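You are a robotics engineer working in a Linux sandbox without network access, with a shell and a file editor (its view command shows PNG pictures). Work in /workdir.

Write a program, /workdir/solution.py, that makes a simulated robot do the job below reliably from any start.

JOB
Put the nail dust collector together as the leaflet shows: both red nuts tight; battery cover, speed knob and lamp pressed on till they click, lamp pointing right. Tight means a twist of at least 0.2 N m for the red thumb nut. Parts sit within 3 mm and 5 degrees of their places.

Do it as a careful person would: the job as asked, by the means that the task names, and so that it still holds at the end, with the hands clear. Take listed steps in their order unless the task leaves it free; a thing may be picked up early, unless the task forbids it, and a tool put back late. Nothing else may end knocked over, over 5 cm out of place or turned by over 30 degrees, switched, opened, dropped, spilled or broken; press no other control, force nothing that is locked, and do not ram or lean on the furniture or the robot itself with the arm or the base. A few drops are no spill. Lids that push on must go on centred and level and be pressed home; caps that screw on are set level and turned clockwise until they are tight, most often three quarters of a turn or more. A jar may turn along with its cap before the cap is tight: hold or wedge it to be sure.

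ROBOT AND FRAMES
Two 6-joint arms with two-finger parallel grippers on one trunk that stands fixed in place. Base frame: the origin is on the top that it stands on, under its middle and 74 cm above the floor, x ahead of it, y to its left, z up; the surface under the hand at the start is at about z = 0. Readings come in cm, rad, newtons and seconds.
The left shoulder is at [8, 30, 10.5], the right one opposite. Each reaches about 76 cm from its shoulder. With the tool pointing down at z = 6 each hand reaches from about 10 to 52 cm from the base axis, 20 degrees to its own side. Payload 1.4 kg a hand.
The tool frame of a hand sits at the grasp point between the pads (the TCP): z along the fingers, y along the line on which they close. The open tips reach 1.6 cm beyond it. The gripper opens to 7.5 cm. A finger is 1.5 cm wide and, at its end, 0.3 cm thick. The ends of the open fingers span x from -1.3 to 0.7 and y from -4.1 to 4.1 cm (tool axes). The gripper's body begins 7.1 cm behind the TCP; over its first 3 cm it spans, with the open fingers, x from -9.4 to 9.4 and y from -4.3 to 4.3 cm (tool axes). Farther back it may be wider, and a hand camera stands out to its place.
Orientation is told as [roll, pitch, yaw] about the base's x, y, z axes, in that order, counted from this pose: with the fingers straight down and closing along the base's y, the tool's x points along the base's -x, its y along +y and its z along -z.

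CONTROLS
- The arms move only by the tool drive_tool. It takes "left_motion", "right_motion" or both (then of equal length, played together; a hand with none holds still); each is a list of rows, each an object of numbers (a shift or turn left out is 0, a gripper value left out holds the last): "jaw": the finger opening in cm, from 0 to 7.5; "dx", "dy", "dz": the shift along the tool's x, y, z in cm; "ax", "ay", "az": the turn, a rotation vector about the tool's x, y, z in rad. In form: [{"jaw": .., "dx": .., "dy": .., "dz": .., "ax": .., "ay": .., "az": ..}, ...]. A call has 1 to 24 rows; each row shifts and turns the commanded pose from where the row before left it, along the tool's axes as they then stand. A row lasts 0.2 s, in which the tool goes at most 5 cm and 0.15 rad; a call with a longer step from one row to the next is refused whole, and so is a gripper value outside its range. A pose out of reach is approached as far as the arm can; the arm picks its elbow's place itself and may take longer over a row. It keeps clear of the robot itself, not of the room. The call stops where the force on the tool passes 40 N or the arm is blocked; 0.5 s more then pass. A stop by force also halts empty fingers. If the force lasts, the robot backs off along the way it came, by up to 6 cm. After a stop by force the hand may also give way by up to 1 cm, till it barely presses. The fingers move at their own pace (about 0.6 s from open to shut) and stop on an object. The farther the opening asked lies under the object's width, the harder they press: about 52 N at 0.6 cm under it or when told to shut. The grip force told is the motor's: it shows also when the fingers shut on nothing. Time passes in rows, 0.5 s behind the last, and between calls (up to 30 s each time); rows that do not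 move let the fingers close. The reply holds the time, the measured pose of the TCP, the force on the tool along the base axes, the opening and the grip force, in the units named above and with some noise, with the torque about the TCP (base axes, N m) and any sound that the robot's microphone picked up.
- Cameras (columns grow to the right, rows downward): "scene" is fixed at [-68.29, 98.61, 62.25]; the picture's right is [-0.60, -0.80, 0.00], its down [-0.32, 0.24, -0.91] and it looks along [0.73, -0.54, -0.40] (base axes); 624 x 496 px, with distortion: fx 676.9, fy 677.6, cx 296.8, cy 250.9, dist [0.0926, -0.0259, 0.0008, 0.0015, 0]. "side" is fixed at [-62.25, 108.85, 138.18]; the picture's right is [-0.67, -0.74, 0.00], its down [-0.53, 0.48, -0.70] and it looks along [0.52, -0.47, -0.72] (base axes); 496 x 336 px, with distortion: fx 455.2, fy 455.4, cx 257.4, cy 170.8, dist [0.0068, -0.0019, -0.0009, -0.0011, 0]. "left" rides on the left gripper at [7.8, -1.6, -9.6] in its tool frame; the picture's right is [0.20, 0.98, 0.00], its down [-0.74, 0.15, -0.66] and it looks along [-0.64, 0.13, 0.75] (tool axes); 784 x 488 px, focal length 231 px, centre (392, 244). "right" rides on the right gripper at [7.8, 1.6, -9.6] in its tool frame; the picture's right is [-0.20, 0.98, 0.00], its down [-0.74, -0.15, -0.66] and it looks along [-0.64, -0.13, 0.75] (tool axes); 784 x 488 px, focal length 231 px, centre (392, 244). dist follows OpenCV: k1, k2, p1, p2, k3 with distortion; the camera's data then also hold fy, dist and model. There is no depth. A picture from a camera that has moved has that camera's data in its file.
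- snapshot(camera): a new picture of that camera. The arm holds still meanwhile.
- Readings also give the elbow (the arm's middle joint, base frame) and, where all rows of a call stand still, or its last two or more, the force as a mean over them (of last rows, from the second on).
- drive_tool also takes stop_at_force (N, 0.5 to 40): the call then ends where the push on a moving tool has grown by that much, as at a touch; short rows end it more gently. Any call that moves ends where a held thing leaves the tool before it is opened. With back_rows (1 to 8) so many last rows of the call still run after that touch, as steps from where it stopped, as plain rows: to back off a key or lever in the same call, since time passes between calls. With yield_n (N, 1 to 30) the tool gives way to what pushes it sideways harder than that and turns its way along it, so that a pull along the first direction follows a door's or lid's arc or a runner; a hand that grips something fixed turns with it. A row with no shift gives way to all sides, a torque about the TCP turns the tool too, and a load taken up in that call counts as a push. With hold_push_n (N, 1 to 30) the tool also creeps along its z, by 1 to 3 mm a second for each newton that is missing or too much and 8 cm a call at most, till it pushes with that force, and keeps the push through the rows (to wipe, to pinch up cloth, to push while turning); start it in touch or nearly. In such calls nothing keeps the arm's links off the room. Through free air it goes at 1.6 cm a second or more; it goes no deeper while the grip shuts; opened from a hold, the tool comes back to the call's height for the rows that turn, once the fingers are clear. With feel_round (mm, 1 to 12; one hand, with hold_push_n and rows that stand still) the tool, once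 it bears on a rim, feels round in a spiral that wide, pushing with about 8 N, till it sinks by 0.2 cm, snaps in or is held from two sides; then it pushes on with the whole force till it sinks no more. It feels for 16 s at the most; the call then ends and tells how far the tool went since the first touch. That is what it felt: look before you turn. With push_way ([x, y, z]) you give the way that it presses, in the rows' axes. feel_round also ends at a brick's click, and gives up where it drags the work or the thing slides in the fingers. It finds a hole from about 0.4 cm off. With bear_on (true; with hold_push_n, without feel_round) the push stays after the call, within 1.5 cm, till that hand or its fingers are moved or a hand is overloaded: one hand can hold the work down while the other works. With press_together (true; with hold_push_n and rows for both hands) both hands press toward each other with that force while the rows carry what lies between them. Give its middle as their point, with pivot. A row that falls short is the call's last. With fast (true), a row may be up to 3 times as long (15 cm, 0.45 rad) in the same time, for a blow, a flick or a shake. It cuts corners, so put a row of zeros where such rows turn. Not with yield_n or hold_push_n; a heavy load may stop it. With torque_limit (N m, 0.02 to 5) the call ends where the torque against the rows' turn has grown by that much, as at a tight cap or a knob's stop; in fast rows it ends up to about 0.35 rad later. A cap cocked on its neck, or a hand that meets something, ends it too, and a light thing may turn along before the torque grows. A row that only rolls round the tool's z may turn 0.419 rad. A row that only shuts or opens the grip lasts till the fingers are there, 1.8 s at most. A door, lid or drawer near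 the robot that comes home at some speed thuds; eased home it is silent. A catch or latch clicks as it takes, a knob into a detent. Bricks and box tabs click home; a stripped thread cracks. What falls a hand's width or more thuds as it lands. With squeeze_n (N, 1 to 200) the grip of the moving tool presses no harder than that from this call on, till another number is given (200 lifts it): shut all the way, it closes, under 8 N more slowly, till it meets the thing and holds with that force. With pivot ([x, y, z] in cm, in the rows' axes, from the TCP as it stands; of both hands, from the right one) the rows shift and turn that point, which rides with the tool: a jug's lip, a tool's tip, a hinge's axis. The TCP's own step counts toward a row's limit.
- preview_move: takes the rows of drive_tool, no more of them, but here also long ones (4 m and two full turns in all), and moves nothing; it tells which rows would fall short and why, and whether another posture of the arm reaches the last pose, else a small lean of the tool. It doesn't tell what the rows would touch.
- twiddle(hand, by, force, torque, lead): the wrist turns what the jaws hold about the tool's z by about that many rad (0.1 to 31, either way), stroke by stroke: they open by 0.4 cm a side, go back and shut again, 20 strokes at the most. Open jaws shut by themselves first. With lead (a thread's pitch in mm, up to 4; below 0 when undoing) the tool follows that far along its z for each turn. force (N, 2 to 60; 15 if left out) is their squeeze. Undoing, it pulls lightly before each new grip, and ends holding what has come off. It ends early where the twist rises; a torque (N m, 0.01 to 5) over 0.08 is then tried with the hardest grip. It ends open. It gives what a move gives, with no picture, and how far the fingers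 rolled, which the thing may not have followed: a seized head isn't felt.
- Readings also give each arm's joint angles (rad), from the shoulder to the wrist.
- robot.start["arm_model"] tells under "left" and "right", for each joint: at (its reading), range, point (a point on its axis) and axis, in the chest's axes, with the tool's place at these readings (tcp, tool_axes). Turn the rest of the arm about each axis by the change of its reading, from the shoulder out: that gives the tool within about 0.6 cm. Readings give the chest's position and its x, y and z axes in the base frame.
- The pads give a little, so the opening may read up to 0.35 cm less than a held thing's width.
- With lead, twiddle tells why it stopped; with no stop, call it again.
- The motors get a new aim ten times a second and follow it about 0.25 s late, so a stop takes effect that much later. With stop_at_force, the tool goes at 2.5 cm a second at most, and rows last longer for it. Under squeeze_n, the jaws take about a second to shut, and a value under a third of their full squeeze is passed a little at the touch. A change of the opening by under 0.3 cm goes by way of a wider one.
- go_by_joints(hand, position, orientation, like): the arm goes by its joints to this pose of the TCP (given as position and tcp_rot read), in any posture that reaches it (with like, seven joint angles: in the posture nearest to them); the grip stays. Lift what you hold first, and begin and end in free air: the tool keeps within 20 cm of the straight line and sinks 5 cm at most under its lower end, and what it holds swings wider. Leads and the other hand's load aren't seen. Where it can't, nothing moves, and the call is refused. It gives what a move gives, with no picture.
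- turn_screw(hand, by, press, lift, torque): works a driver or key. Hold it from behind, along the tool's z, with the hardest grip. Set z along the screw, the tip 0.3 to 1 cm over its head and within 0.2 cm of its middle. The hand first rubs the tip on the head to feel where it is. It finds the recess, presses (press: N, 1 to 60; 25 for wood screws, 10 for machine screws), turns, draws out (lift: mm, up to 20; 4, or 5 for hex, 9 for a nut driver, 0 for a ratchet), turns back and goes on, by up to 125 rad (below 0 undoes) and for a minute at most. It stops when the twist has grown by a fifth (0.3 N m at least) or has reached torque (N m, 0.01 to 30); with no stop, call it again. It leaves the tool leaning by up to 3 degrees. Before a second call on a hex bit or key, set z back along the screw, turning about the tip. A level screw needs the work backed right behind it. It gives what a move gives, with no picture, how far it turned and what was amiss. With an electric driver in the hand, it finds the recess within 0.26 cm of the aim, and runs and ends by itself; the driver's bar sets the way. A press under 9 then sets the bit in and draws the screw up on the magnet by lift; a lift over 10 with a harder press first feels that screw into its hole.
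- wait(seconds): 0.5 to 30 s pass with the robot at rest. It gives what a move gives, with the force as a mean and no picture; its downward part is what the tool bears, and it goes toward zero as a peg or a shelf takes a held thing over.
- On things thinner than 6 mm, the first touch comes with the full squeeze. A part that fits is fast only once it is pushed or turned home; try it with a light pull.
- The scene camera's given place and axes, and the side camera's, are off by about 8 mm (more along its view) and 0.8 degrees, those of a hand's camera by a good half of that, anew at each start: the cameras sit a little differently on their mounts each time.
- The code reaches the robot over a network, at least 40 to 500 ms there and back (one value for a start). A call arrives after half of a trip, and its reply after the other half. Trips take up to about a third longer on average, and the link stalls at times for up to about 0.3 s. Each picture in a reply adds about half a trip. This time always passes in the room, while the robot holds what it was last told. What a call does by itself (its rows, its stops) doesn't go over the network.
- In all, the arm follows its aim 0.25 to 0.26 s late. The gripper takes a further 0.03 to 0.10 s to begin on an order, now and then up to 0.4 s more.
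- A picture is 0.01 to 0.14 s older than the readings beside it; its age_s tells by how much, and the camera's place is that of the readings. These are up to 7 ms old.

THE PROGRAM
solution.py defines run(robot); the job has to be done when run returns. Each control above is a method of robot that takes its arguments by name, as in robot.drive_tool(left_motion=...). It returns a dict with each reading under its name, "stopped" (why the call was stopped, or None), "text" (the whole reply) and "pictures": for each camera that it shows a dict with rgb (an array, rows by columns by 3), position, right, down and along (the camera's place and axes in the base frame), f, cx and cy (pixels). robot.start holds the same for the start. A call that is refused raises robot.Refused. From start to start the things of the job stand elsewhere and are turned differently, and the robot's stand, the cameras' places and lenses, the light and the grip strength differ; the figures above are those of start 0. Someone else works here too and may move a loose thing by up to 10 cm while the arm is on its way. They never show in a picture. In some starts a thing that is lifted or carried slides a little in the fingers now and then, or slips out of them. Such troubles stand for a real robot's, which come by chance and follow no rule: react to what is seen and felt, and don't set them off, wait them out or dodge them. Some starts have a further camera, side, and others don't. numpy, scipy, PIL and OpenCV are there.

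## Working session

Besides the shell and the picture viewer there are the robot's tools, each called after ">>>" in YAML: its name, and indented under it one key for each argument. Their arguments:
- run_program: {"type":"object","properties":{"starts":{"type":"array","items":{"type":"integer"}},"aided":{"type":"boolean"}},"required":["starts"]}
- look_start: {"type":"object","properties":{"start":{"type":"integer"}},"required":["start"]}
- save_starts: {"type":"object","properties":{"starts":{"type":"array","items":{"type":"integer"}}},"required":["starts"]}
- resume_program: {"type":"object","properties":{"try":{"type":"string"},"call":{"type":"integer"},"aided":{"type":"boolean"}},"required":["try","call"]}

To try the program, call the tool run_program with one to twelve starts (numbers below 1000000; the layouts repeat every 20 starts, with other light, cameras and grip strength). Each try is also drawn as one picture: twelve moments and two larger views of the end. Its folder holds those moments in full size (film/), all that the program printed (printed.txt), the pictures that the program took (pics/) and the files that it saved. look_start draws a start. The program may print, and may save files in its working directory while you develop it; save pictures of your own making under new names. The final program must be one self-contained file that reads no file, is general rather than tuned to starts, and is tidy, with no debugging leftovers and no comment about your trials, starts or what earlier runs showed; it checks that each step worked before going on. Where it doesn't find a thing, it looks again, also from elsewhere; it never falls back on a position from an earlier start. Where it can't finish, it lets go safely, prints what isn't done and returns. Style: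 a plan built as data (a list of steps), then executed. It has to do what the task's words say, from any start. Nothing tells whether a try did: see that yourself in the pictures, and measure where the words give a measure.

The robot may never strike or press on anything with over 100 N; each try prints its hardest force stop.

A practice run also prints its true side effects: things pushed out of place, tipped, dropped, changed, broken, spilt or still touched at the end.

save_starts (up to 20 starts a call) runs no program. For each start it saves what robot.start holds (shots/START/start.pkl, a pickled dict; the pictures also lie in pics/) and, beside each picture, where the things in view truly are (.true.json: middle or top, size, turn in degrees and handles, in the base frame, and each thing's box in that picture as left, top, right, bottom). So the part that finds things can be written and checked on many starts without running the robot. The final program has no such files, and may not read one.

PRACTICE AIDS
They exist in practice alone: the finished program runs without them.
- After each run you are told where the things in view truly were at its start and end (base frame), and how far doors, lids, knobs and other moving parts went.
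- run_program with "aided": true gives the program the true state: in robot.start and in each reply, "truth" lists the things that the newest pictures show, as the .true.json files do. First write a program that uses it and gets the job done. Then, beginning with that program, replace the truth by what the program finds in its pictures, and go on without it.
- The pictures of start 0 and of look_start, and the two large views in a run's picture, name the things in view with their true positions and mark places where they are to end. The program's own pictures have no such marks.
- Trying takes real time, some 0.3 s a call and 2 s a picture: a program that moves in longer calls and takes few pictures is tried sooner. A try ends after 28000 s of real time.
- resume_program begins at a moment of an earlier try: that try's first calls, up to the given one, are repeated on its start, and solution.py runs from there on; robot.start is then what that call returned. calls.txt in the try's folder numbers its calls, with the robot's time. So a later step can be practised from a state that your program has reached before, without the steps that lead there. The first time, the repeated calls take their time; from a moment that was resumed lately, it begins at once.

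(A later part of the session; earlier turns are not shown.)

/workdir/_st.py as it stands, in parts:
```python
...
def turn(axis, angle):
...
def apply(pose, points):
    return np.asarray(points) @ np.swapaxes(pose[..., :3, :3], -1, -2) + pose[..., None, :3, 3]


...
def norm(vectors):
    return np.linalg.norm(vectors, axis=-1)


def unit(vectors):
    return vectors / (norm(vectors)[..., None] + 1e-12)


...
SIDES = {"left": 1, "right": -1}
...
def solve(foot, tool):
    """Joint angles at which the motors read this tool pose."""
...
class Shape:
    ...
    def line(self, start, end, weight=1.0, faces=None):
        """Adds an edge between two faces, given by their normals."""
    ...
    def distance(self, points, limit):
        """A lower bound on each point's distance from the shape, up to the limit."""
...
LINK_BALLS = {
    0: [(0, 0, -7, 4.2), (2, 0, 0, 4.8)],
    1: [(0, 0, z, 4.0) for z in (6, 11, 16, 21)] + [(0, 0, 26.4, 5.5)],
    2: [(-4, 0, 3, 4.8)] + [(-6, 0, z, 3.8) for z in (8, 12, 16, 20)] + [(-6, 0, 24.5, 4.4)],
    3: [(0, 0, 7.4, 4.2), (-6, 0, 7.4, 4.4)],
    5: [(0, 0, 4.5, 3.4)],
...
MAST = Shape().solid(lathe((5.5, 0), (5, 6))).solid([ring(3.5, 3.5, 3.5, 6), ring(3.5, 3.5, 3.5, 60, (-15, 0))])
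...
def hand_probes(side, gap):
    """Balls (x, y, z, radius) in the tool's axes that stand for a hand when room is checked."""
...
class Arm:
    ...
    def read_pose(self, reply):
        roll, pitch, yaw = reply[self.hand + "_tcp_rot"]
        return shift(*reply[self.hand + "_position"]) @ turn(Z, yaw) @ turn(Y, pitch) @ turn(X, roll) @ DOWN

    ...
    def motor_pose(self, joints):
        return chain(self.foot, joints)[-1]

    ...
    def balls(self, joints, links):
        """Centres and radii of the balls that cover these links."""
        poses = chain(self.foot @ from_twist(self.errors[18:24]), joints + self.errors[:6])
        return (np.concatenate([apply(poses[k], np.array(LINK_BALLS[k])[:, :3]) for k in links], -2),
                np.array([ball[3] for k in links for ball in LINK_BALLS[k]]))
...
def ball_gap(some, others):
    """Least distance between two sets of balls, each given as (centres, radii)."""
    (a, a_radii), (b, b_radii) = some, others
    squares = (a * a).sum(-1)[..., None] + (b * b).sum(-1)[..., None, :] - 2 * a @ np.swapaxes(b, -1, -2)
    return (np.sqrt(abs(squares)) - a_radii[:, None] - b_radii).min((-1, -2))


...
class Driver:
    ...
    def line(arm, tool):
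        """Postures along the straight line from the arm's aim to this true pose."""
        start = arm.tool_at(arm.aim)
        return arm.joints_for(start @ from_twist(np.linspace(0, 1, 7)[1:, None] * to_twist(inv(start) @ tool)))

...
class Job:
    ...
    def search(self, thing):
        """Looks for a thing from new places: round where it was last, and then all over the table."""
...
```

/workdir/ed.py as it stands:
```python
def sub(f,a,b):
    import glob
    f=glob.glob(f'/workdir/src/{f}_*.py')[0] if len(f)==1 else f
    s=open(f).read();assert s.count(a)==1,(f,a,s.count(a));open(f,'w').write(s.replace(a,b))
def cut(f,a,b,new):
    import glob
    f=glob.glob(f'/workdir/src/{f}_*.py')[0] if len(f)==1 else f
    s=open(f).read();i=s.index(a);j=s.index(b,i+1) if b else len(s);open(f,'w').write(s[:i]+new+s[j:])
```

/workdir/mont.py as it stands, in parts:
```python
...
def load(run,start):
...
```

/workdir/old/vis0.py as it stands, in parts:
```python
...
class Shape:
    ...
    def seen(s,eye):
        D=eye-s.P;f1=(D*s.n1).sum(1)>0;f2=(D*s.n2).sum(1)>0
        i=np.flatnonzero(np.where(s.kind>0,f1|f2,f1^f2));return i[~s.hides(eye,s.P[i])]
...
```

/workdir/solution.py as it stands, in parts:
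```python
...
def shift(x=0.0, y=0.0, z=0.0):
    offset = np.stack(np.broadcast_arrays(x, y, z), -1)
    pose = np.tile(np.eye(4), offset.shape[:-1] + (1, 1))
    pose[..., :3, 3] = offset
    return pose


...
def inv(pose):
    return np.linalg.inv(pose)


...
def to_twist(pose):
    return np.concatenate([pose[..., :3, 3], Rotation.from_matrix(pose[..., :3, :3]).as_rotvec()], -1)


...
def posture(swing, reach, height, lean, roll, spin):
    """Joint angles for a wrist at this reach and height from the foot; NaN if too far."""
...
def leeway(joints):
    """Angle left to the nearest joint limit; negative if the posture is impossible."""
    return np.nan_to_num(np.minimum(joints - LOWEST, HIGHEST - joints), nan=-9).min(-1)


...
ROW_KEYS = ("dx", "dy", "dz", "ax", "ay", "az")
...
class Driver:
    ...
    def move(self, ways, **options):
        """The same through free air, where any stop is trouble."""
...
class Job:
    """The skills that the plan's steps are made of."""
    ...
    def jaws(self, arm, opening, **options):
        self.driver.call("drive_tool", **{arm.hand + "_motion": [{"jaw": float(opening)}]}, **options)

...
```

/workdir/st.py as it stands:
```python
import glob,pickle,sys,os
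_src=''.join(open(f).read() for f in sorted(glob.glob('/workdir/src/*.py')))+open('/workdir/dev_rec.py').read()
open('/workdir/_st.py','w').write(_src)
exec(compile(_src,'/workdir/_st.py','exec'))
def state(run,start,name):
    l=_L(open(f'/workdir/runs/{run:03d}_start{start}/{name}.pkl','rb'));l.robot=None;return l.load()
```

```bash
cd /workdir && cat >> st.py <<'E'
def stream(run,s):
    f=open(f'/workdir/runs/{run:03d}_start{s}/log.pkl','rb');L=[]
    while True:
        try:L.append(pickle.load(f))
        except EOFError: return L
E
cat > t18.py <<'E'
exec(open('/workdir/st.py').read())
for s in (40,41,42,43,44,45,46,47,48,49,51,52):
    L=stream(28,s);last={}
    for n,o in enumerate([L[0]]+[l[2] for l in L[1:]]):
        if isinstance(o,str): continue
        if 'left_position' in o: pos=o
        for t in o.get('truth') or []:
            if 'nut' in t['name']: continue
            c=np.array(t['centre'])
            if t['name'] in last:
                c0,n0=last[t['name']]
                d=min(norm(np.array(pos[h+'_position'])-c) for h in SIDES)
                if norm(c-c0)>1.5 and abs(c[2]-c0[2])<.1 and d>12 and 'bottle' not in t['name']: print(s,t['name'],n0,n,c0,c)
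            last[t['name']]=c,n
    # blocked postures
    j=state(28,s,'s2');seen=set()
    for n,l in enumerate(L[1:],1):
        o=l[2]
        if isinstance(o,str) or 'would meet' not in o['text']: continue
        for a in j.arms:
            w=o[a.hand+'_joint angles'];a.joints=np.array([-w[0],w[1],w[3],w[4],np.pi/2-w[5],-w[6]])
        a=j.arms['left_motion' not in l[1]];b=j.arms['left_motion' in l[1]]
        key=tuple(a.joints.round(1))
        if key in seen: continue
        seen.add(key)
        for x in j.arms: x.errors=np.zeros(60)
        G=np.array([[ball_gap(a.balls(a.joints,[k]),b.balls(b.joints,[m])) for m in LINK_BALLS] for k in LINK_BALLS]);k,m=np.unravel_index(G.argmin(),G.shape)
        P=hand_probes(SIDES[a.hand],o[a.hand+'_finger_gap']);H=(apply(a.motor_pose(a.joints),P[:,:3]),P[:,3])
        print('  blocked',s,n,a.hand,'body' if 'body' in o['text'] else 'arm',f'balls {G.min():.1f}',list(LINK_BALLS)[k],list(LINK_BALLS)[m],f'hand-other {ball_gap(H,b.balls(b.joints,LINK_BALLS)):.1f} hand-own {ball_gap(H,a.balls(a.joints,(0,1))):.1f} balls6-own {ball_gap(a.balls(a.joints,[6]),a.balls(a.joints,(0,1))):.1f}', a.joints, 'nearest probe to own/other axis', [(lambda d:(round(d.min(),1),H[0][d.argmin()],P[d.argmin()]))(norm(H[0][:,:2]-x.foot[:2,3])-H[1]) for x in ([a] if 'body' in o['text'] else [b])])
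E
python t18.py
```

```text
  blocked 41 511 right arm balls 17.8 6 3 hand-other 20.7 hand-own 14.8 balls6-own 14.6 [-0.27  0.20  1.48  1.05  0.00 -0.00] nearest probe to own/other axis [(np.float64(67.5), array([ 31.63, -35.25,  21.84]), array([  8.40,   1.70, -10.30,   2.60]))]
  blocked 41 539 right arm balls 23.2 6 6 hand-other 22.1 hand-own 20.2 balls6-own 19.2 [-0.33  0.47  1.13  0.88  0.22  0.29] nearest probe to own/other axis [(np.float64(75.7), array([ 43.60, -38.65,  20.45]), array([  8.40,   1.70, -10.30,   2.60]))]
  blocked 44 78 right arm balls 14.6 6 6 hand-other 15.5 hand-own 10.4 balls6-own 10.2 [-0.33 -0.20  1.98  0.86  0.01  0.04] nearest probe to own/other axis [(np.float64(63.3), array([ 23.31, -33.56,  18.97]), array([  8.40,   1.70, -10.30,   2.60]))]
  blocked 44 81 right arm balls 16.0 6 6 hand-other 17.5 hand-own 10.7 balls6-own 10.5 [-0.37 -0.19  1.93  0.90  0.01  0.05] nearest probe to own/other axis [(np.float64(64.0), array([ 23.33, -34.26,  19.94]), array([  8.40,   1.70, -10.30,   2.60]))]
  blocked 44 83 right arm balls 16.3 6 6 hand-other 17.8 hand-own 10.1 balls6-own 9.9 [-0.38 -0.21  2.03  0.78  0.01  0.04] nearest probe to own/other axis [(np.float64(64.3), array([ 23.38, -34.56,  17.68]), array([  8.40,   1.70, -10.30,   2.60]))]
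  blocked 44 99 right body balls 39.9 2 1 hand-other 43.6 hand-own -2.1 balls6-own -1.0 [ 0.60 -0.24  2.41  1.28 -0.09 -0.44] nearest probe to own/other axis [(np.float64(2.1), array([ 10.57, -30.87,  17.66]), array([  8.40,   1.70, -10.30,   2.60]))]
  blocked 45 505 right arm balls 16.2 6 6 hand-other 15.8 hand-own 17.1 balls6-own 15.4 [-0.30  0.51  1.07  1.31  0.25  0.76] nearest probe to own/other axis [(np.float64(69.8), array([ 42.43, -32.62,  21.89]), array([  8.40,   1.70, -10.30,   2.60]))]
  blocked 46 201 right arm balls 27.5 6 6 hand-other 27.6 hand-own 14.7 balls6-own 14.3 [-0.36  0.45  1.18  1.12  0.03  0.10] nearest probe to own/other axis [(np.float64(72.6), array([ 37.00, -38.52,  21.18]), array([  8.40,   1.70, -10.30,   2.60]))]
  blocked 47 426 left body balls 22.3 1 6 hand-other 44.5 hand-own 3.1 balls6-own 2.4 [ 1.67 -0.35  2.35  1.16 -0.04 -0.91] nearest probe to own/other axis [(np.float64(9.7), array([  5.01,  39.62,  12.90]), array([ 0.60,  5.85, -6.30,  0.00]))]
  blocked 47 453 left body balls 22.7 1 6 hand-other 45.0 hand-own 3.0 balls6-own 2.3 [ 1.67 -0.34  2.39  1.10 -0.05 -0.90] nearest probe to own/other axis [(np.float64(9.7), array([  4.90,  39.68,  11.71]), array([ 0.60,  5.81, -6.30,  0.00]))]
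  blocked 47 501 left arm balls -6.2 2 6 hand-other 0.5 hand-own 22.4 balls6-own 22.4 [-1.33  0.89  0.94  0.63  0.18  0.09] nearest probe to own/other axis [(np.float64(6.1), array([ 12.06, -30.02,  15.31]), array([-7.20, -6.25, -6.30,  0.00]))]
  blocked 47 505 left arm balls -6.0 2 6 hand-other 0.4 hand-own 22.6 balls6-own 22.5 [-1.33  0.89  0.95  0.62  0.18  0.09] nearest probe to own/other axis [(np.float64(6.1), array([ 12.06, -29.99,  15.11]), array([-7.20, -6.25, -6.30,  0.00]))]
  blocked 47 586 left arm balls -1.4 6 1 hand-other 1.8 hand-own 19.7 balls6-own 16.7 [-1.38  1.03  0.56  1.42 -0.28  1.78] nearest probe to own/other axis [(np.float64(11.1), array([ 15.93, -24.92,  11.85]), array([-7.20,  4.90, -6.30,  0.00]))]
```

```bash
cd /workdir && python - <<'E'
from ed import *
sub('t18.py',"a.joints=np.array([-w[0],w[1],w[3],w[4],np.pi/2-w[5],-w[6]])","g=-SIDES[a.hand];q=solve(a.foot,a.read_pose(o));a.joints=np.array([q[0],w[1],w[3],w[4],q[4],q[5]])")
sub('t18.py',"and d>12 and","and d>4 and")
E
python t18.py | sed 's/np.float64//; s/array//g; s/nearest probe to own.other axis//; s/  */ /g'
```

```text
41 pleated filter 367 368 [ 20.70 50.10 1.30] [ 23.00 55.90 1.30]
 blocked 41 511 right arm balls -0.6 6 6 hand-other 1.2 hand-own 14.8 balls6-own 14.6 [ 0.27 0.20 1.48 1.05 -0.00 0.00] [((54.5), ([ 30.74, -21.46, 21.86]), ([ 8.40, 1.70, -10.30, 2.60]))]
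 blocked 41 539 right arm balls -2.7 6 3 hand-other 1.3 hand-own 18.9 balls6-own 19.2 [ 0.32 0.47 1.13 0.88 -0.22 -0.29] [((57.1), ([ 45.97, -10.84, 22.29]), ([ 0.60, 4.90, -6.30, 0.00]))]
 blocked 44 78 right arm balls -2.8 6 6 hand-other -1.5 hand-own 10.2 balls6-own 10.2 [ 0.33 -0.20 1.98 0.86 -0.01 -0.05] [((51.1), ([ 28.57, -15.86, 19.10]), ([ 0.60, 6.24, -6.30, 0.00]))]
 blocked 44 81 right arm balls -3.6 6 6 hand-other -1.0 hand-own 10.5 balls6-own 10.5 [ 0.37 -0.19 1.93 0.90 -0.01 -0.05] [((51.4), ([ 28.68, -16.16, 20.07]), ([ 0.60, 4.90, -6.30, 0.00]))]
 blocked 44 83 right arm balls -3.8 6 6 hand-other -1.7 hand-own 9.9 balls6-own 9.9 [ 0.38 -0.21 2.03 0.78 -0.01 -0.04] [((51.1), ([ 28.65, -15.82, 18.13]), ([ 0.60, 4.90, -6.30, 0.00]))]
 blocked 44 99 right body balls 43.0 1 1 hand-other 49.7 hand-own 0.9 balls6-own -1.0 [-0.60 -0.24 2.41 1.28 0.09 0.44] [((5.2), ([ 13.35, -27.33, 16.96]), ([ 8.40, 1.70, -10.30, 2.60]))]
45 metal grille 391 392 [ 45.20 60.50 0.90] [ 49.70 64.80 0.90]
 blocked 45 505 right arm balls -2.0 6 6 hand-other 1.4 hand-own 14.4 balls6-own 15.4 [ 0.30 0.51 1.07 1.31 -0.25 -0.76] [((55.3), ([ 44.07, -10.14, 23.57]), ([-7.20, 4.90, -6.30, 0.00]))]
 blocked 46 201 right arm balls -2.9 6 6 hand-other -1.3 hand-own 14.3 balls6-own 14.3 [ 0.36 0.45 1.18 1.12 -0.03 -0.10] [((53.7), ([ 41.32, -10.51, 20.35]), ([ 0.60, 6.22, -6.30, 0.00]))]
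 blocked 47 426 left body balls 38.8 1 1 hand-other 64.4 hand-own 3.1 balls6-own 2.4 [ 1.67 -0.35 2.35 1.16 -0.04 -0.91] [((9.7), ([ 5.02, 39.62, 12.90]), ([ 0.60, 5.85, -6.30, 0.00]))]
 blocked 47 453 left body balls 39.1 1 1 hand-other 64.7 hand-own 3.0 balls6-own 2.3 [ 1.67 -0.34 2.39 1.10 -0.05 -0.91] [((9.7), ([ 4.92, 39.68, 11.71]), ([ 0.60, 5.81, -6.30, 0.00]))]
 blocked 47 501 left arm balls -0.7 6 0 hand-other 1.4 hand-own 22.4 balls6-own 22.4 [-1.33 0.89 0.94 0.63 0.18 0.09] [((6.1), ([ 12.07, -30.03, 15.31]), ([-7.20, -6.25, -6.30, 0.00]))]
 blocked 47 505 left arm balls -0.7 6 0 hand-other 1.4 hand-own 22.6 balls6-own 22.5 [-1.33 0.89 0.95 0.62 0.18 0.09] [((6.1), ([ 12.05, -30.00, 15.11]), ([-7.20, -6.25, -6.30, 0.00]))]
 blocked 47 586 left arm balls -0.4 6 1 hand-other 2.4 hand-own 19.7 balls6-own 16.7 [-1.38 1.03 0.56 1.42 -0.28 1.78] [((11.2), ([ 15.96, -24.92, 11.85]), ([-7.20, 4.90, -6.30, 0.00]))]
52 speed knob 450 451 [ 29.30 -39.80 0.90] [ 32.60 -35.60 0.90]
```

```bash
cd /workdir && cat > x15.py <<'E'
def run(robot):
    job=Job(robot);rng=np.random.default_rng(int(robot.start['left_position'][2]*100));out=[]
    L,R=job.arms
    job.driver.move({arm: posture(arm.aim[0], 34, 29, 0.35, *arm.aim[4:]) for arm in job.arms})
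    def preview(arm,poses,tag):
        P=[arm.motor_pose(arm.aim)]+poses
        rows=[dict(zip(ROW_KEYS,to_twist(inv(a)@b).tolist())) for a,b in zip(P,P[1:])]
        try: o=robot.preview_move(**{arm.hand+'_motion':rows})
        except robot.Refused as e: print(e);return
        out.append((tag,arm.hand,arm.gap,P,o['text'],[a.joints for a in job.arms]))
        if len(out)%100==1: print(o['text'])
    for gap in (7.5,3.5):
        for a in job.arms: job.jaws(a,gap)
        job.driver.move({a: posture(0,28,24,.2,0,0) for a in job.arms})
        n=0
        while n<70:
            arm=job.arms[n%2]
            q=posture(rng.uniform(-1.2,1.2),32,rng.uniform(0,12),rng.uniform(-.8,.3),rng.uniform(-.4,.4),rng.uniform(-1.9,1.9))
            A=arm.motor_pose(q)
            if leeway(q)<.03 or not 1.5<A[2,3]<10: continue
            n+=1
            mid=[arm.motor_pose(j) for j in np.linspace(arm.aim,q,4)[1:]]
            preview(arm,mid+[shift(-26*np.cos(q[0]),-26*np.sin(q[0]))@A],'own')
        for arm,other in ((L,R),(R,L)):
            s=SIDES[arm.hand]
            job.driver.move({other:other.parked});job.driver.move({arm:posture(-s*.9,28,27,.3,0,0)})
            n=0
            while n<30:
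                q=posture(-s*rng.uniform(1.2,1.5),rng.uniform(33,40),rng.uniform(0,14),rng.uniform(0,.7),rng.uniform(-.4,.4),rng.uniform(-1.9,1.9))
                A=arm.motor_pose(q)
                if leeway(q)<.03 or not 1.5<A[2,3]<10: continue
                n+=1
                mid=[arm.motor_pose(j) for j in np.linspace(arm.aim,q,4)[1:]]
                preview(arm,mid+[shift(15*np.cos(q[0]),15*np.sin(q[0]))@A],'other')
    _pk.dump(out,open('prev.pkl','wb'))
E
cat src/*.py dev_rec.py x15.py > solution.py
```

```text
(no output)
```

>>> run_program:
  starts: [47,44]
  aided: true

```text
start 47: the program ran to its end; ended at 72 s after 275 calls; force stops 0; side effects: none; picture: runs/029_start47/film.png
truly, at the start (base frame, cm): dust collector housing middle [32.9, 24.5, 4.8], turned -91.0 degrees; fan unit middle [21.8, -2.3, 2.0], turned -109.0 degrees; pleated filter middle [8.7, 48.3, 1.3], turned 66.0 degrees; metal grille middle [46.7, 60.7, 0.9], turned 155.0 degrees; battery pack middle [16.7, -28.7, 1.2], turned 104.0 degrees; dust brush middle [37.7, 2.3, 3.4], turned -22.0 degrees; wrist rest middle [60.3, -15.9, 1.7], turned 82.0 degrees; red thumb nut middle [36.8, -20.4, 0.8], turned -114.0 degrees; red thumb nut middle [16.3, 16.4, 0.8], turned -109.0 degrees; battery cover middle [37.7, -12.9, 0.9], turned -114.0 degrees; speed knob middle [39.0, -3.6, 0.9], turned -73.0 degrees; clip-on lamp middle [28.1, -17.6, 4.9], turned 82.0 degrees; dust collector leaflet middle [60.5, 23.2, 13.3], turned -83.0 degrees
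truly, at the end (base frame, cm): dust collector housing middle [32.9, 24.5, 4.8], turned -91.0 degrees; fan unit middle [21.8, -2.3, 2.0], turned -109.0 degrees; pleated filter middle [8.7, 48.3, 1.3], turned 66.0 degrees; metal grille middle [46.7, 60.7, 0.9], turned 155.0 degrees; battery pack middle [16.7, -28.7, 1.2], turned 104.0 degrees; dust brush middle [37.7, 2.3, 3.4], turned -22.0 degrees; wrist rest middle [60.3, -15.9, 1.7], turned 82.0 degrees; red thumb nut middle [36.8, -20.4, 0.8], turned -114.0 degrees; red thumb nut middle [16.3, 16.4, 0.8], turned -109.0 degrees; battery cover middle [37.7, -12.9, 0.9], turned -114.0 degrees; speed knob middle [39.0, -3.6, 0.9], turned -73.0 degrees; clip-on lamp middle [28.1, -17.6, 4.9], turned 82.0 degrees
left hand would fall short: row 4 (row 4: the arm would meet the robot's body; short by 14.0 cm and 0.0 rad; no clear posture reaches the last pose from here)
every row is in reach
left hand would fall short: row 4 (row 4: the arm would meet the robot's body; short by 12.3 cm and 0.0 rad; no clear posture reaches the last pose from here)

start 44: the program ran to its end; ended at 94 s after 275 calls; force stops 0; side effects: none; picture: runs/029_start44/film.png
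truly, at the start (base frame, cm): dust collector housing middle [33.1, 23.5, 4.8], turned 4.0 degrees; fan unit middle [11.2, -12.9, 2.0], turned 172.0 degrees; pleated filter middle [26.7, 50.5, 1.3], turned -130.0 degrees; metal grille middle [54.2, 47.5, 0.9], turned 169.0 degrees; battery pack middle [33.5, -30.1, 1.2], turned 80.0 degrees; dust brush middle [16.0, 3.4, 3.4], turned 139.0 degrees; wrist rest middle [34.6, 3.5, 1.7], turned 24.0 degrees; red thumb nut middle [13.0, -33.4, 0.8], turned 3.0 degrees; red thumb nut middle [32.8, -16.8, 0.8], turned -66.0 degrees; battery cover middle [44.8, -33.4, 0.9], turned -144.0 degrees; speed knob middle [44.4, -25.4, 0.9], turned 152.0 degrees; clip-on lamp middle [28.1, -40.5, 4.9], turned -174.0 degrees; dust collector leaflet middle [61.9, 7.2, 13.3], turned -90.0 degrees
truly, at the end (base frame, cm): dust collector housing middle [33.1, 23.5, 4.8], turned 4.0 degrees; fan unit middle [11.2, -12.9, 2.0], turned 172.0 degrees; pleated filter middle [26.7, 50.5, 1.3], turned -130.0 degrees; metal grille middle [54.2, 47.5, 0.9], turned 169.0 degrees; battery pack middle [33.5, -30.1, 1.2], turned 80.0 degrees; dust brush middle [16.0, 3.4, 3.4], turned 139.0 degrees; wrist rest middle [34.6, 3.5, 1.7], turned 24.0 degrees; red thumb nut middle [13.0, -33.4, 0.8], turned 3.0 degrees; red thumb nut middle [32.8, -16.8, 0.8], turned -66.0 degrees; battery cover middle [44.8, -33.4, 0.9], turned -144.0 degrees; speed knob middle [44.4, -25.4, 0.9], turned 152.0 degrees; clip-on lamp middle [28.1, -40.5, 4.9], turned -174.0 degrees; dust collector leaflet middle [61.9, 7.2, 13.3], turned -90.0 degrees
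left hand would fall short: row 4 (row 4: the arm would meet the robot's body; short by 11.5 cm and 0.0 rad; no clear posture reaches the last pose from here)
every row is in reach
left hand would fall short: row 4 (row 4: the arm can't take that pose from this posture; short by 0.6 cm and 0.0 rad; no clear posture reaches the last pose from here; it does with the tool turned by [-0.035, -0.262, 0.035] rad about the base axes)
```

```bash
cd /workdir && cat > t19.py <<'E'
exec(open('/workdir/st.py').read())
j=state(28,47,'s2')
for x in j.arms: x.errors=np.zeros(60)
D=[]
for s in (44,47):
  for tag,hand,gap,P,text,js in pickle.load(open(f'runs/029_start{s}/prev.pkl','rb')):
    m=re.search(r"short: row 4 \(row 4: ([^;]*); short by ([\d.]+) cm and ([\d.]+)",text)
    if not m or 'meet' not in m[1]: continue
    a=j.arms[hand=='right'];b=j.arms[hand=='left']
    T=shift(*unit((P[3]-P[4])[:3,3])*float(m[2]))@P[4];q=solve(a.foot,T)
    if np.isnan(q).any(): continue
    D.append((tag,m[1],a,b,gap,T,q,js[hand=='left']))
if __name__=='__main__':
  rows=[]
  for tag,why,a,b,gap,T,q,qb in D:
    Pp=hand_probes(SIDES[a.hand],gap);H=(apply(T,Pp[:,:3]),Pp[:,3])
    C,R=a.balls(q,(0,1)) if 'body' in why else b.balls(qb,LINK_BALLS)
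    G=norm(H[0][:,None]-C)-H[1][:,None]-R;i,k=np.unravel_index(G.argmin(),G.shape)
    rows.append((why[-4:],tuple(Pp[i].round(1)),k,gap,round(G.min(),1)))
  import collections
  g=collections.defaultdict(list)
  for r in rows: g[r[0],tuple(map(float,(r[1][0],abs(r[1][1]),r[1][2]))),int(r[2]),round(r[3])].append(float(r[4]))
  for k in sorted(g): print(k,sorted(g[k]))
E
python t19.py
```

```text
(' arm', (-7.2, 0.0, -6.3), 1, 4) [3.1]
(' arm', (-7.2, 0.0, -6.3), 1, 8) [3.5, 7.4]
(' arm', (-7.2, 2.4, -6.3), 1, 4) [3.9]
(' arm', (-7.2, 3.7, -6.3), 1, 4) [6.8]
(' arm', (-7.2, 4.7, -6.3), 1, 8) [3.5]
(' arm', (-7.2, 4.7, -6.3), 2, 8) [2.9]
(' arm', (-7.2, 4.9, -6.3), 1, 4) [0.9, 1.4, 1.9, 2.1, 2.3]
(' arm', (-7.2, 4.9, -6.3), 2, 4) [0.2, 1.6]
(' arm', (-7.2, 6.2, -6.3), 1, 8) [1.2, 4.4]
(' arm', (-7.2, 6.2, -6.3), 2, 8) [0.6, 2.2]
(' arm', (-7.2, 6.3, -6.3), 1, 8) [4.0]
(' arm', (-5.6, 5.6, -4.8), 1, 8) [2.1]
(' arm', (-1.5, 2.1, 0.7), 1, 4) [1.1]
(' arm', (-1.4, 4.9, -6.3), 2, 4) [0.8]
(' arm', (0.5, 2.0, 1.6), 1, 4) [0.1]
(' arm', (0.5, 4.0, 1.6), 1, 8) [1.3]
(' arm', (0.5, 4.2, 0.7), 1, 8) [2.5, 2.5]
(' arm', (0.6, 4.9, -6.3), 2, 4) [-0.2, 0.5, 2.7]
(' arm', (8.4, 1.7, -10.3), 1, 4) [-1.1]
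(' arm', (8.4, 1.7, -10.3), 2, 4) [-1.0, -0.7]
(' arm', (8.4, 1.7, -10.3), 2, 8) [-1.1, -1.1, -0.7]
(' arm', (8.4, 1.7, -10.3), 3, 4) [-1.2, -1.1]
(' arm', (8.4, 1.7, -10.3), 3, 8) [1.9]
('body', (-7.2, 4.9, -6.3), 1, 4) [-0.3, -0.2, -0.2, -0.2, -0.2, -0.2, -0.1, -0.0, 0.0, 0.2, 0.4, 0.5, 0.6, 0.7, 0.8, 0.8, 0.9, 1.8, 2.2, 2.4, 4.2]
('body', (-7.2, 4.9, -6.3), 6, 4) [27.8]
('body', (-7.2, 6.2, -6.3), 1, 8) [0.4, 0.4, 0.4, 0.7, 0.9, 1.1, 1.2, 31.2]
('body', (-7.2, 6.3, -6.3), 1, 8) [0.3, 0.5, 0.5, 0.5, 1.3, 29.4]
('body', (-7.2, 6.3, -6.3), 6, 8) [30.8]
('body', (-5.2, 4.9, -6.3), 1, 4) [-0.5, -0.2, -0.1, -0.1, -0.1, 0.2, 0.6, 2.4, 3.0]
('body', (-5.2, 6.2, -6.3), 1, 8) [0.3, 1.0]
('body', (-5.2, 6.3, -6.3), 1, 8) [1.7, 3.5]
('body', (-4.7, 3.1, -3.6), 1, 4) [0.4, 0.7]
('body', (-4.7, 5.1, -3.6), 1, 8) [0.3, 0.4, 0.5, 1.9]
('body', (-3.3, 4.9, -6.3), 1, 4) [-0.5, -0.3, -0.3, 0.1, 0.8, 1.8, 2.3, 2.4]
('body', (-3.3, 6.2, -6.3), 1, 8) [0.1, 0.2, 1.0, 2.0, 2.3, 2.7, 2.8]
('body', (-3.3, 6.3, -6.3), 1, 8) [0.0, 0.2, 0.3, 0.8, 4.0, 4.8]
('body', (-1.4, 4.9, -6.3), 1, 4) [-0.5, -0.5, -0.5, -0.5, -0.5, -0.2, -0.2, -0.1, 1.1, 1.5, 2.7, 3.9, 4.5]
('body', (-1.4, 6.2, -6.3), 1, 8) [0.1, 0.4, 3.1]
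('body', (-1.4, 6.3, -6.3), 1, 8) [0.3, 0.8, 0.8]
('body', (0.5, 2.0, 1.6), 0, 4) [1.8]
('body', (0.5, 2.2, 0.7), 1, 4) [6.1]
('body', (0.5, 2.3, -0.2), 1, 4) [0.0]
('body', (0.5, 3.0, -2.4), 1, 4) [0.1, 0.2, 0.2, 0.3]
('body', (0.5, 3.5, -3.6), 1, 4) [0.6, 1.8, 2.6]
('body', (0.5, 4.0, -4.8), 1, 4) [0.0, 0.2, 0.8, 4.6]
('body', (0.5, 4.0, 1.6), 0, 8) [0.3]
('body', (0.5, 4.3, -0.2), 1, 8) [0.3, 0.3]
('body', (0.5, 5.0, -2.4), 1, 8) [-0.0, 1.4]
('body', (0.5, 5.5, -3.6), 1, 8) [0.0, 0.0, 0.1, 0.2, 0.2, 0.2, 0.3, 3.4, 4.2]
('body', (0.5, 6.0, -4.8), 1, 8) [-0.2, -0.0, 0.1, 0.2, 0.3, 2.8, 2.8, 4.2]
('body', (0.5, 6.1, -4.8), 1, 8) [0.2, 0.2, 0.5, 2.5]
('body', (0.6, 4.9, -6.3), 1, 4) [-0.6, -0.6, -0.6, -0.4, -0.3, -0.3, -0.3, -0.3, -0.3, -0.2, -0.2, -0.1, -0.1, -0.1, -0.1, 0.0, 0.0, -0.0, 0.1, 0.1, 0.2, 0.2, 0.3, 0.8, 0.8, 0.9, 0.9, 1.8, 2.0, 2.1, 3.8, 4.4]
('body', (0.6, 6.2, -6.3), 1, 8) [-0.0, 0.2, 0.2, 0.2, 0.2, 0.3, 0.6, 1.1, 1.5, 1.6, 1.7, 3.9]
('body', (0.6, 6.2, -6.3), 6, 8) [22.5]
('body', (0.6, 6.3, -6.3), 1, 8) [0.0, 0.1, 0.1, 0.3, 0.3, 0.3, 0.3, 0.5, 0.7, 0.9, 1.0, 1.7, 2.7, 3.3, 3.4, 3.6]
('body', (4.0, 0.0, -10.5), 1, 4) [-0.8, -0.5, 0.1, 0.3]
('body', (4.0, 0.0, -10.5), 1, 8) [0.1]
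('body', (4.0, 0.0, -10.5), 3, 4) [30.8]
('body', (4.0, 0.0, -10.5), 6, 4) [27.7, 28.7, 30.3]
('body', (4.0, 0.0, -10.5), 6, 8) [22.1, 29.3]
('body', (8.4, 1.7, -10.3), 1, 4) [-1.0, -1.0, -0.9, -0.7, -0.6, -0.5, -0.4, -0.1, 2.3]
('body', (8.4, 1.7, -10.3), 1, 8) [-1.2, -1.2, -1.2, -1.2, -1.1, -1.0, -1.0, -0.9, -0.9, -0.8, -0.8, -0.8, -0.6, -0.6, -0.3, -0.1, -0.0, 0.1, 0.9, 0.9, 1.1, 1.5, 2.0, 2.5, 5.0]
('body', (8.4, 1.7, -10.3), 2, 4) [-1.4, -1.3, -1.3, -1.2, -1.2, -1.1, -1.0, -0.9, -0.8, -0.8, -0.8, -0.7, -0.7, -0.5, -0.4, -0.4, -0.3, -0.2, -0.2, -0.1, -0.0, 0.1, 0.2, 0.3, 1.1, 3.3, 3.5, 24.5]
('body', (8.4, 1.7, -10.3), 2, 8) [-1.6, -1.5, -1.4, -1.4, -1.3, -1.3, -1.2, -1.0, -0.9, -0.9, -0.8, -0.7, -0.6, -0.4, -0.4, 0.1, 0.1]
('body', (8.4, 1.7, -10.3), 3, 4) [0.7, 24.9, 27.6, 29.8]
('body', (8.4, 1.7, -10.3), 3, 8) [-1.8, -1.4, -1.1, 0.1, 24.8, 26.6]
('body', (8.4, 1.7, -10.3), 4, 4) [23.8, 28.4]
('body', (8.4, 1.7, -10.3), 4, 8) [22.3, 26.6, 26.7]
('body', (8.4, 1.7, -10.3), 6, 4) [17.4, 17.4, 18.4, 20.0, 21.4, 22.5, 22.9, 22.9, 23.7, 25.3, 25.6, 26.7]
('body', (8.4, 1.7, -10.3), 6, 8) [14.2, 18.2, 19.0, 19.3, 20.0, 20.4, 23.6, 27.9, 30.5]
```

```bash
cd /workdir && cat > t20.py <<'E'
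__name__='x'
exec(open('/workdir/t19.py').read())
rows=[]
for tag,why,a,b,gap,T,q,qb in D:
    if tag!='own' or 'body' not in why: continue
    Pp=hand_probes(SIDES[a.hand],gap);H=(apply(T,Pp[:,:3]),Pp[:,3])
    C,R=a.balls(q,(0,1));G=norm(H[0][:,None]-C)-H[1][:,None]-R;i,k=np.unravel_index(G.argmin(),G.shape)
    F=inv(a.foot@turn(Z,q[0]));
    if G.min()>1.6: rows.append((q[5]*SIDES[a.hand],a.hand[0],round(gap),round(G.min(),1),np.array([q[0],np.pi-q[1:4].sum(),q[4],q[5]]),'tcp',(F@T)[:3,3],'cam',apply(F,H[0][-2:-1])[0],round(float(G[-2].min()),1)))
for r in sorted(rows,key=lambda r:r[0])[::2]: print(*r[1:])
S=[float(m[1]) for s in (44,47) for r in pickle.load(open(f'runs/029_start{s}/prev.pkl','rb')) if r[0]=='own' and (m:=re.search(r"body; short by ([\d.]+)",r[4]))]
print(np.unique(S,return_counts=True))
E
python t20.py
```

```text
r 4 3.0 [ 0.86 -0.57  0.15  1.90] tcp [11.33  1.64 -8.29] cam [19.87 10.50 -3.00] 13.5
r 4 2.4 [ 1.10 -0.69 -0.39  1.76] tcp [11.36 10.33 -7.20] cam [ 21.85  13.72   0.42] 16.7
r 4 4.2 [ 1.06 -0.54 -0.15  1.58] tcp [12.46  6.90 -8.13] cam [ 19.91  13.59   0.77] 15.1
l 8 4.0 [-1.11 -0.20  0.02 -1.45] tcp [15.17 -4.72 -7.57] cam [ 17.88 -13.04   2.57] 13.3
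r 4 3.9 [ 1.16 -0.32  0.00  1.38] tcp [12.83  4.29 -7.94] cam [ 16.10  12.88   1.81] 11.8
l 8 1.6 [ 1.17 -0.04 -0.16 -1.32] tcp [14.13 -1.47 -6.20] cam [ 14.06 -11.60   2.57] 9.5
r 4 2.6 [-1.08 -0.30  0.20  1.27] tcp [11.60  0.75 -4.07] cam [ 13.27  11.19   4.16] 9.0
l 8 3.4 [-1.13 -0.15 -0.05 -1.09] tcp [14.93 -3.10 -7.42] cam [ 14.08 -11.84   2.71] 9.7
r 4 2.1 [-1.17 -0.47  0.02  0.90] tcp [ 9.66  3.16 -8.64] cam [ 10.80  10.95   2.20] 6.8
l 8 3.4 [-0.46 -0.70  0.21 -0.74] tcp [11.10 -6.38 -6.41] cam [ 14.67 -10.96   5.66] 8.8
r 8 2.5 [-0.70 -0.10  0.31  0.72] tcp [11.89 -2.25 -4.44] cam [ 7.43  7.32  3.80] 2.5
l 4 3.8 [-0.86 -0.39  0.34 -0.56] tcp [11.43 -7.81 -5.78] cam [10.07 -9.87  7.39] 6.3
r 4 3.3 [-1.19 -0.52 -0.06  0.36] tcp [11.10  2.51 -5.59] cam [ 10.06   6.45   7.17] 3.3
l 4 3.5 [ 0.72 -0.70 -0.31  0.57] tcp [10.17  7.38 -8.27] cam [ 10.95   7.16   5.11] 3.5
l 8 2.5 [ 0.52 -0.42 -0.28  0.70] tcp [11.56  7.30 -5.03] cam [ 9.16  8.43  8.10] 4.7
l 8 2.0 [-1.12  0.04  0.19  0.84] tcp [15.45  0.10 -8.98] cam [ 8.24  7.09 -0.11] 2.0
l 8 2.8 [ 1.10 -0.30 -0.34  0.94] tcp [11.93  8.98 -3.42] cam [  9.40  10.96   9.58] 7.7
l 4 4.4 [ 0.64 -0.71 -0.13  1.00] tcp [10.15  5.79 -8.66] cam [ 12.79  10.57   3.57] 7.5
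r 8 3.3 [-0.88 -0.03  0.39 -1.04] tcp [13.74 -9.79 -6.70] cam [  8.43 -11.84   5.43] 7.1
r 8 3.9 [-0.78 -0.20  0.36 -1.07] tcp [13.50 -9.41 -8.24] cam [ 10.48 -11.98   4.56] 8.0
l 4 1.8 [-0.87 -0.75  0.09  1.13] tcp [ 8.19  2.54 -7.92] cam [ 11.06  10.28   2.64] 6.6
r 4 1.8 [ 0.19  0.24  0.23 -1.19] tcp [10.52 -7.77 -8.98] cam [  3.23 -12.42   1.25] 5.1
l 4 4.5 [ 0.67 -0.66 -0.06  1.28] tcp [10.62  5.17 -8.16] cam [ 14.03  12.11   2.79] 9.9
r 4 1.8 [ 0.69 -0.60 -0.27 -1.35] tcp [ 9.27  0.26 -6.53] cam [ 10.82 -10.00   1.96] 6.1
l 4 2.4 [ 1.05  0.16  0.18  1.57] tcp [14.63  1.43 -8.29] cam [11.54 11.49 -0.01] 7.5
l 8 1.9 [ 0.52 -0.54 -0.02  1.84] tcp [11.99  4.63 -5.92] cam [ 17.86  12.94   2.80] 13.3
(array([  2.00,   2.50,   3.20,   3.50,   3.60,   3.80,   4.00,   4.10,   4.20,   4.50,   4.60,   4.90,   5.10,   5.20,   5.30,   5.40,   5.70,   5.80,   5.90,   6.20,   6.30,   6.40,   6.50,   6.60,   6.70,   6.80,
         7.00,   7.10,   7.20,   7.30,   7.40,   7.50,   7.60,   7.70,   7.80,   7.90,   8.00,   8.40,   8.50,   8.60,   8.70,   8.80,   8.90,   9.00,   9.10,   9.20,   9.30,   9.50,   9.60,   9.70,   9.80,   9.90,
        10.00,  10.20,  10.30,  10.40,  10.50,  10.70,  10.80,  10.90,  11.00,  11.10,  11.40,  11.50,  11.60,  11.70,  11.80,  11.90,  12.00,  12.10,  12.20,  12.30,  12.40,  12.50,  12.60,  12.70,  12.80,  13.00,
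        13.10,  13.20,  13.30,  13.40,  13.50,  13.70,  13.80,  13.90,  14.00,  14.10,  14.20,  14.40,  14.50,  14.60,  14.80,  14.90,  15.10,  15.30,  15.40,  15.60,  15.70,  15.80,  16.00,  16.10,  16.20,  16.30,
        16.40,  16.70,  16.80,  16.90,  17.50,  17.70,  18.30,  20.30]), array([ 1,  1,  2,  1,  2,  4,  2,  2,  2,  3,  1,  2,  4,  1,  3,  1,  2,  1,  3,  2,  2,  4,  6,  2,  3,  1,  1,  2,  2,  2,  2,  1,  3,  2,  2,  1,  3,  1,  1,  6,  2,  3,  1,  4,  6,  2,  4,  2,  3,  5,  2,  5,  7,
        1,  3,  4,  3,  3,  4,  3,  6,  2,  1,  3,  1,  3,  3,  2,  3,  1,  3,  4,  3,  3,  3,  2,  3,  3,  4,  1,  4,  6,  3,  9,  3,  4,  1,  1,  2,  1,  7,  1,  1,  1,  1,  2,  1,  1,  1,  1,  2,  1,  1,  1,  2,  3,
        3,  2,  1,  3,  1,  1]))
```

```bash
cd /workdir && cat > t20.py <<'E'
__name__='x'
exec(open('/workdir/t19.py').read())
im=np.full((1000,1500,3),255,np.uint8)
def px(k,p): return (int(250+500*(k%3)-p[1]*12),int(330+500*(k//3)-p[0]*12))
for k in range(6):
    for g in range(-20,21,5):
        cv2.line(im,px(k,(g,-20)),px(k,(g,20)),(200,200,200)) if g>-15 else 0;cv2.line(im,px(k,(-10,g)),px(k,(20,g)),(200,200,200))
    cv2.circle(im,px(k,(0,0)),4,(0,0,0),-1);cv2.putText(im,f'z {2*k}-{2*k+2}',px(k,(23,18)),0,.7,(0,0,0))
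for tag,why,a,b,gap,T,q,qb in D:
    Pp=hand_probes(SIDES[a.hand],gap)[:-2];H=apply(T,Pp[:,:3])
    o=a if tag=='own' else b
    C,R=a.balls(q,(0,1)) if tag=='own' else b.balls(qb,(0,1));PP=hand_probes(SIDES[a.hand],gap);G=(norm(apply(T,PP[:,:3])[:,None]-C)-PP[:,3:]-R).min()
    if G>10: print(tag,why,T[:3,3],q,round(MAST.distance(apply(T,PP[:,:3]),30).min(),1),round((lambda c,r:(MAST.distance(c,30)-r).min())(*a.balls(q,LINK_BALLS)),1)) if np.random.rand()<.35 else 0;continue
    for p in H:
        k=int(max(p[2],0)//2);d=(p[:2]-o.foot[:2,3])*[1,SIDES[o.hand]]
        if k<6 and abs(d).max()<20: cv2.circle(im,px(k,d),2,(0,0,255) if G>1.6 else (255,150,0),-1)
cv2.imwrite('v/a.png',im)
E
python t20.py
```

```text
(no output)
```

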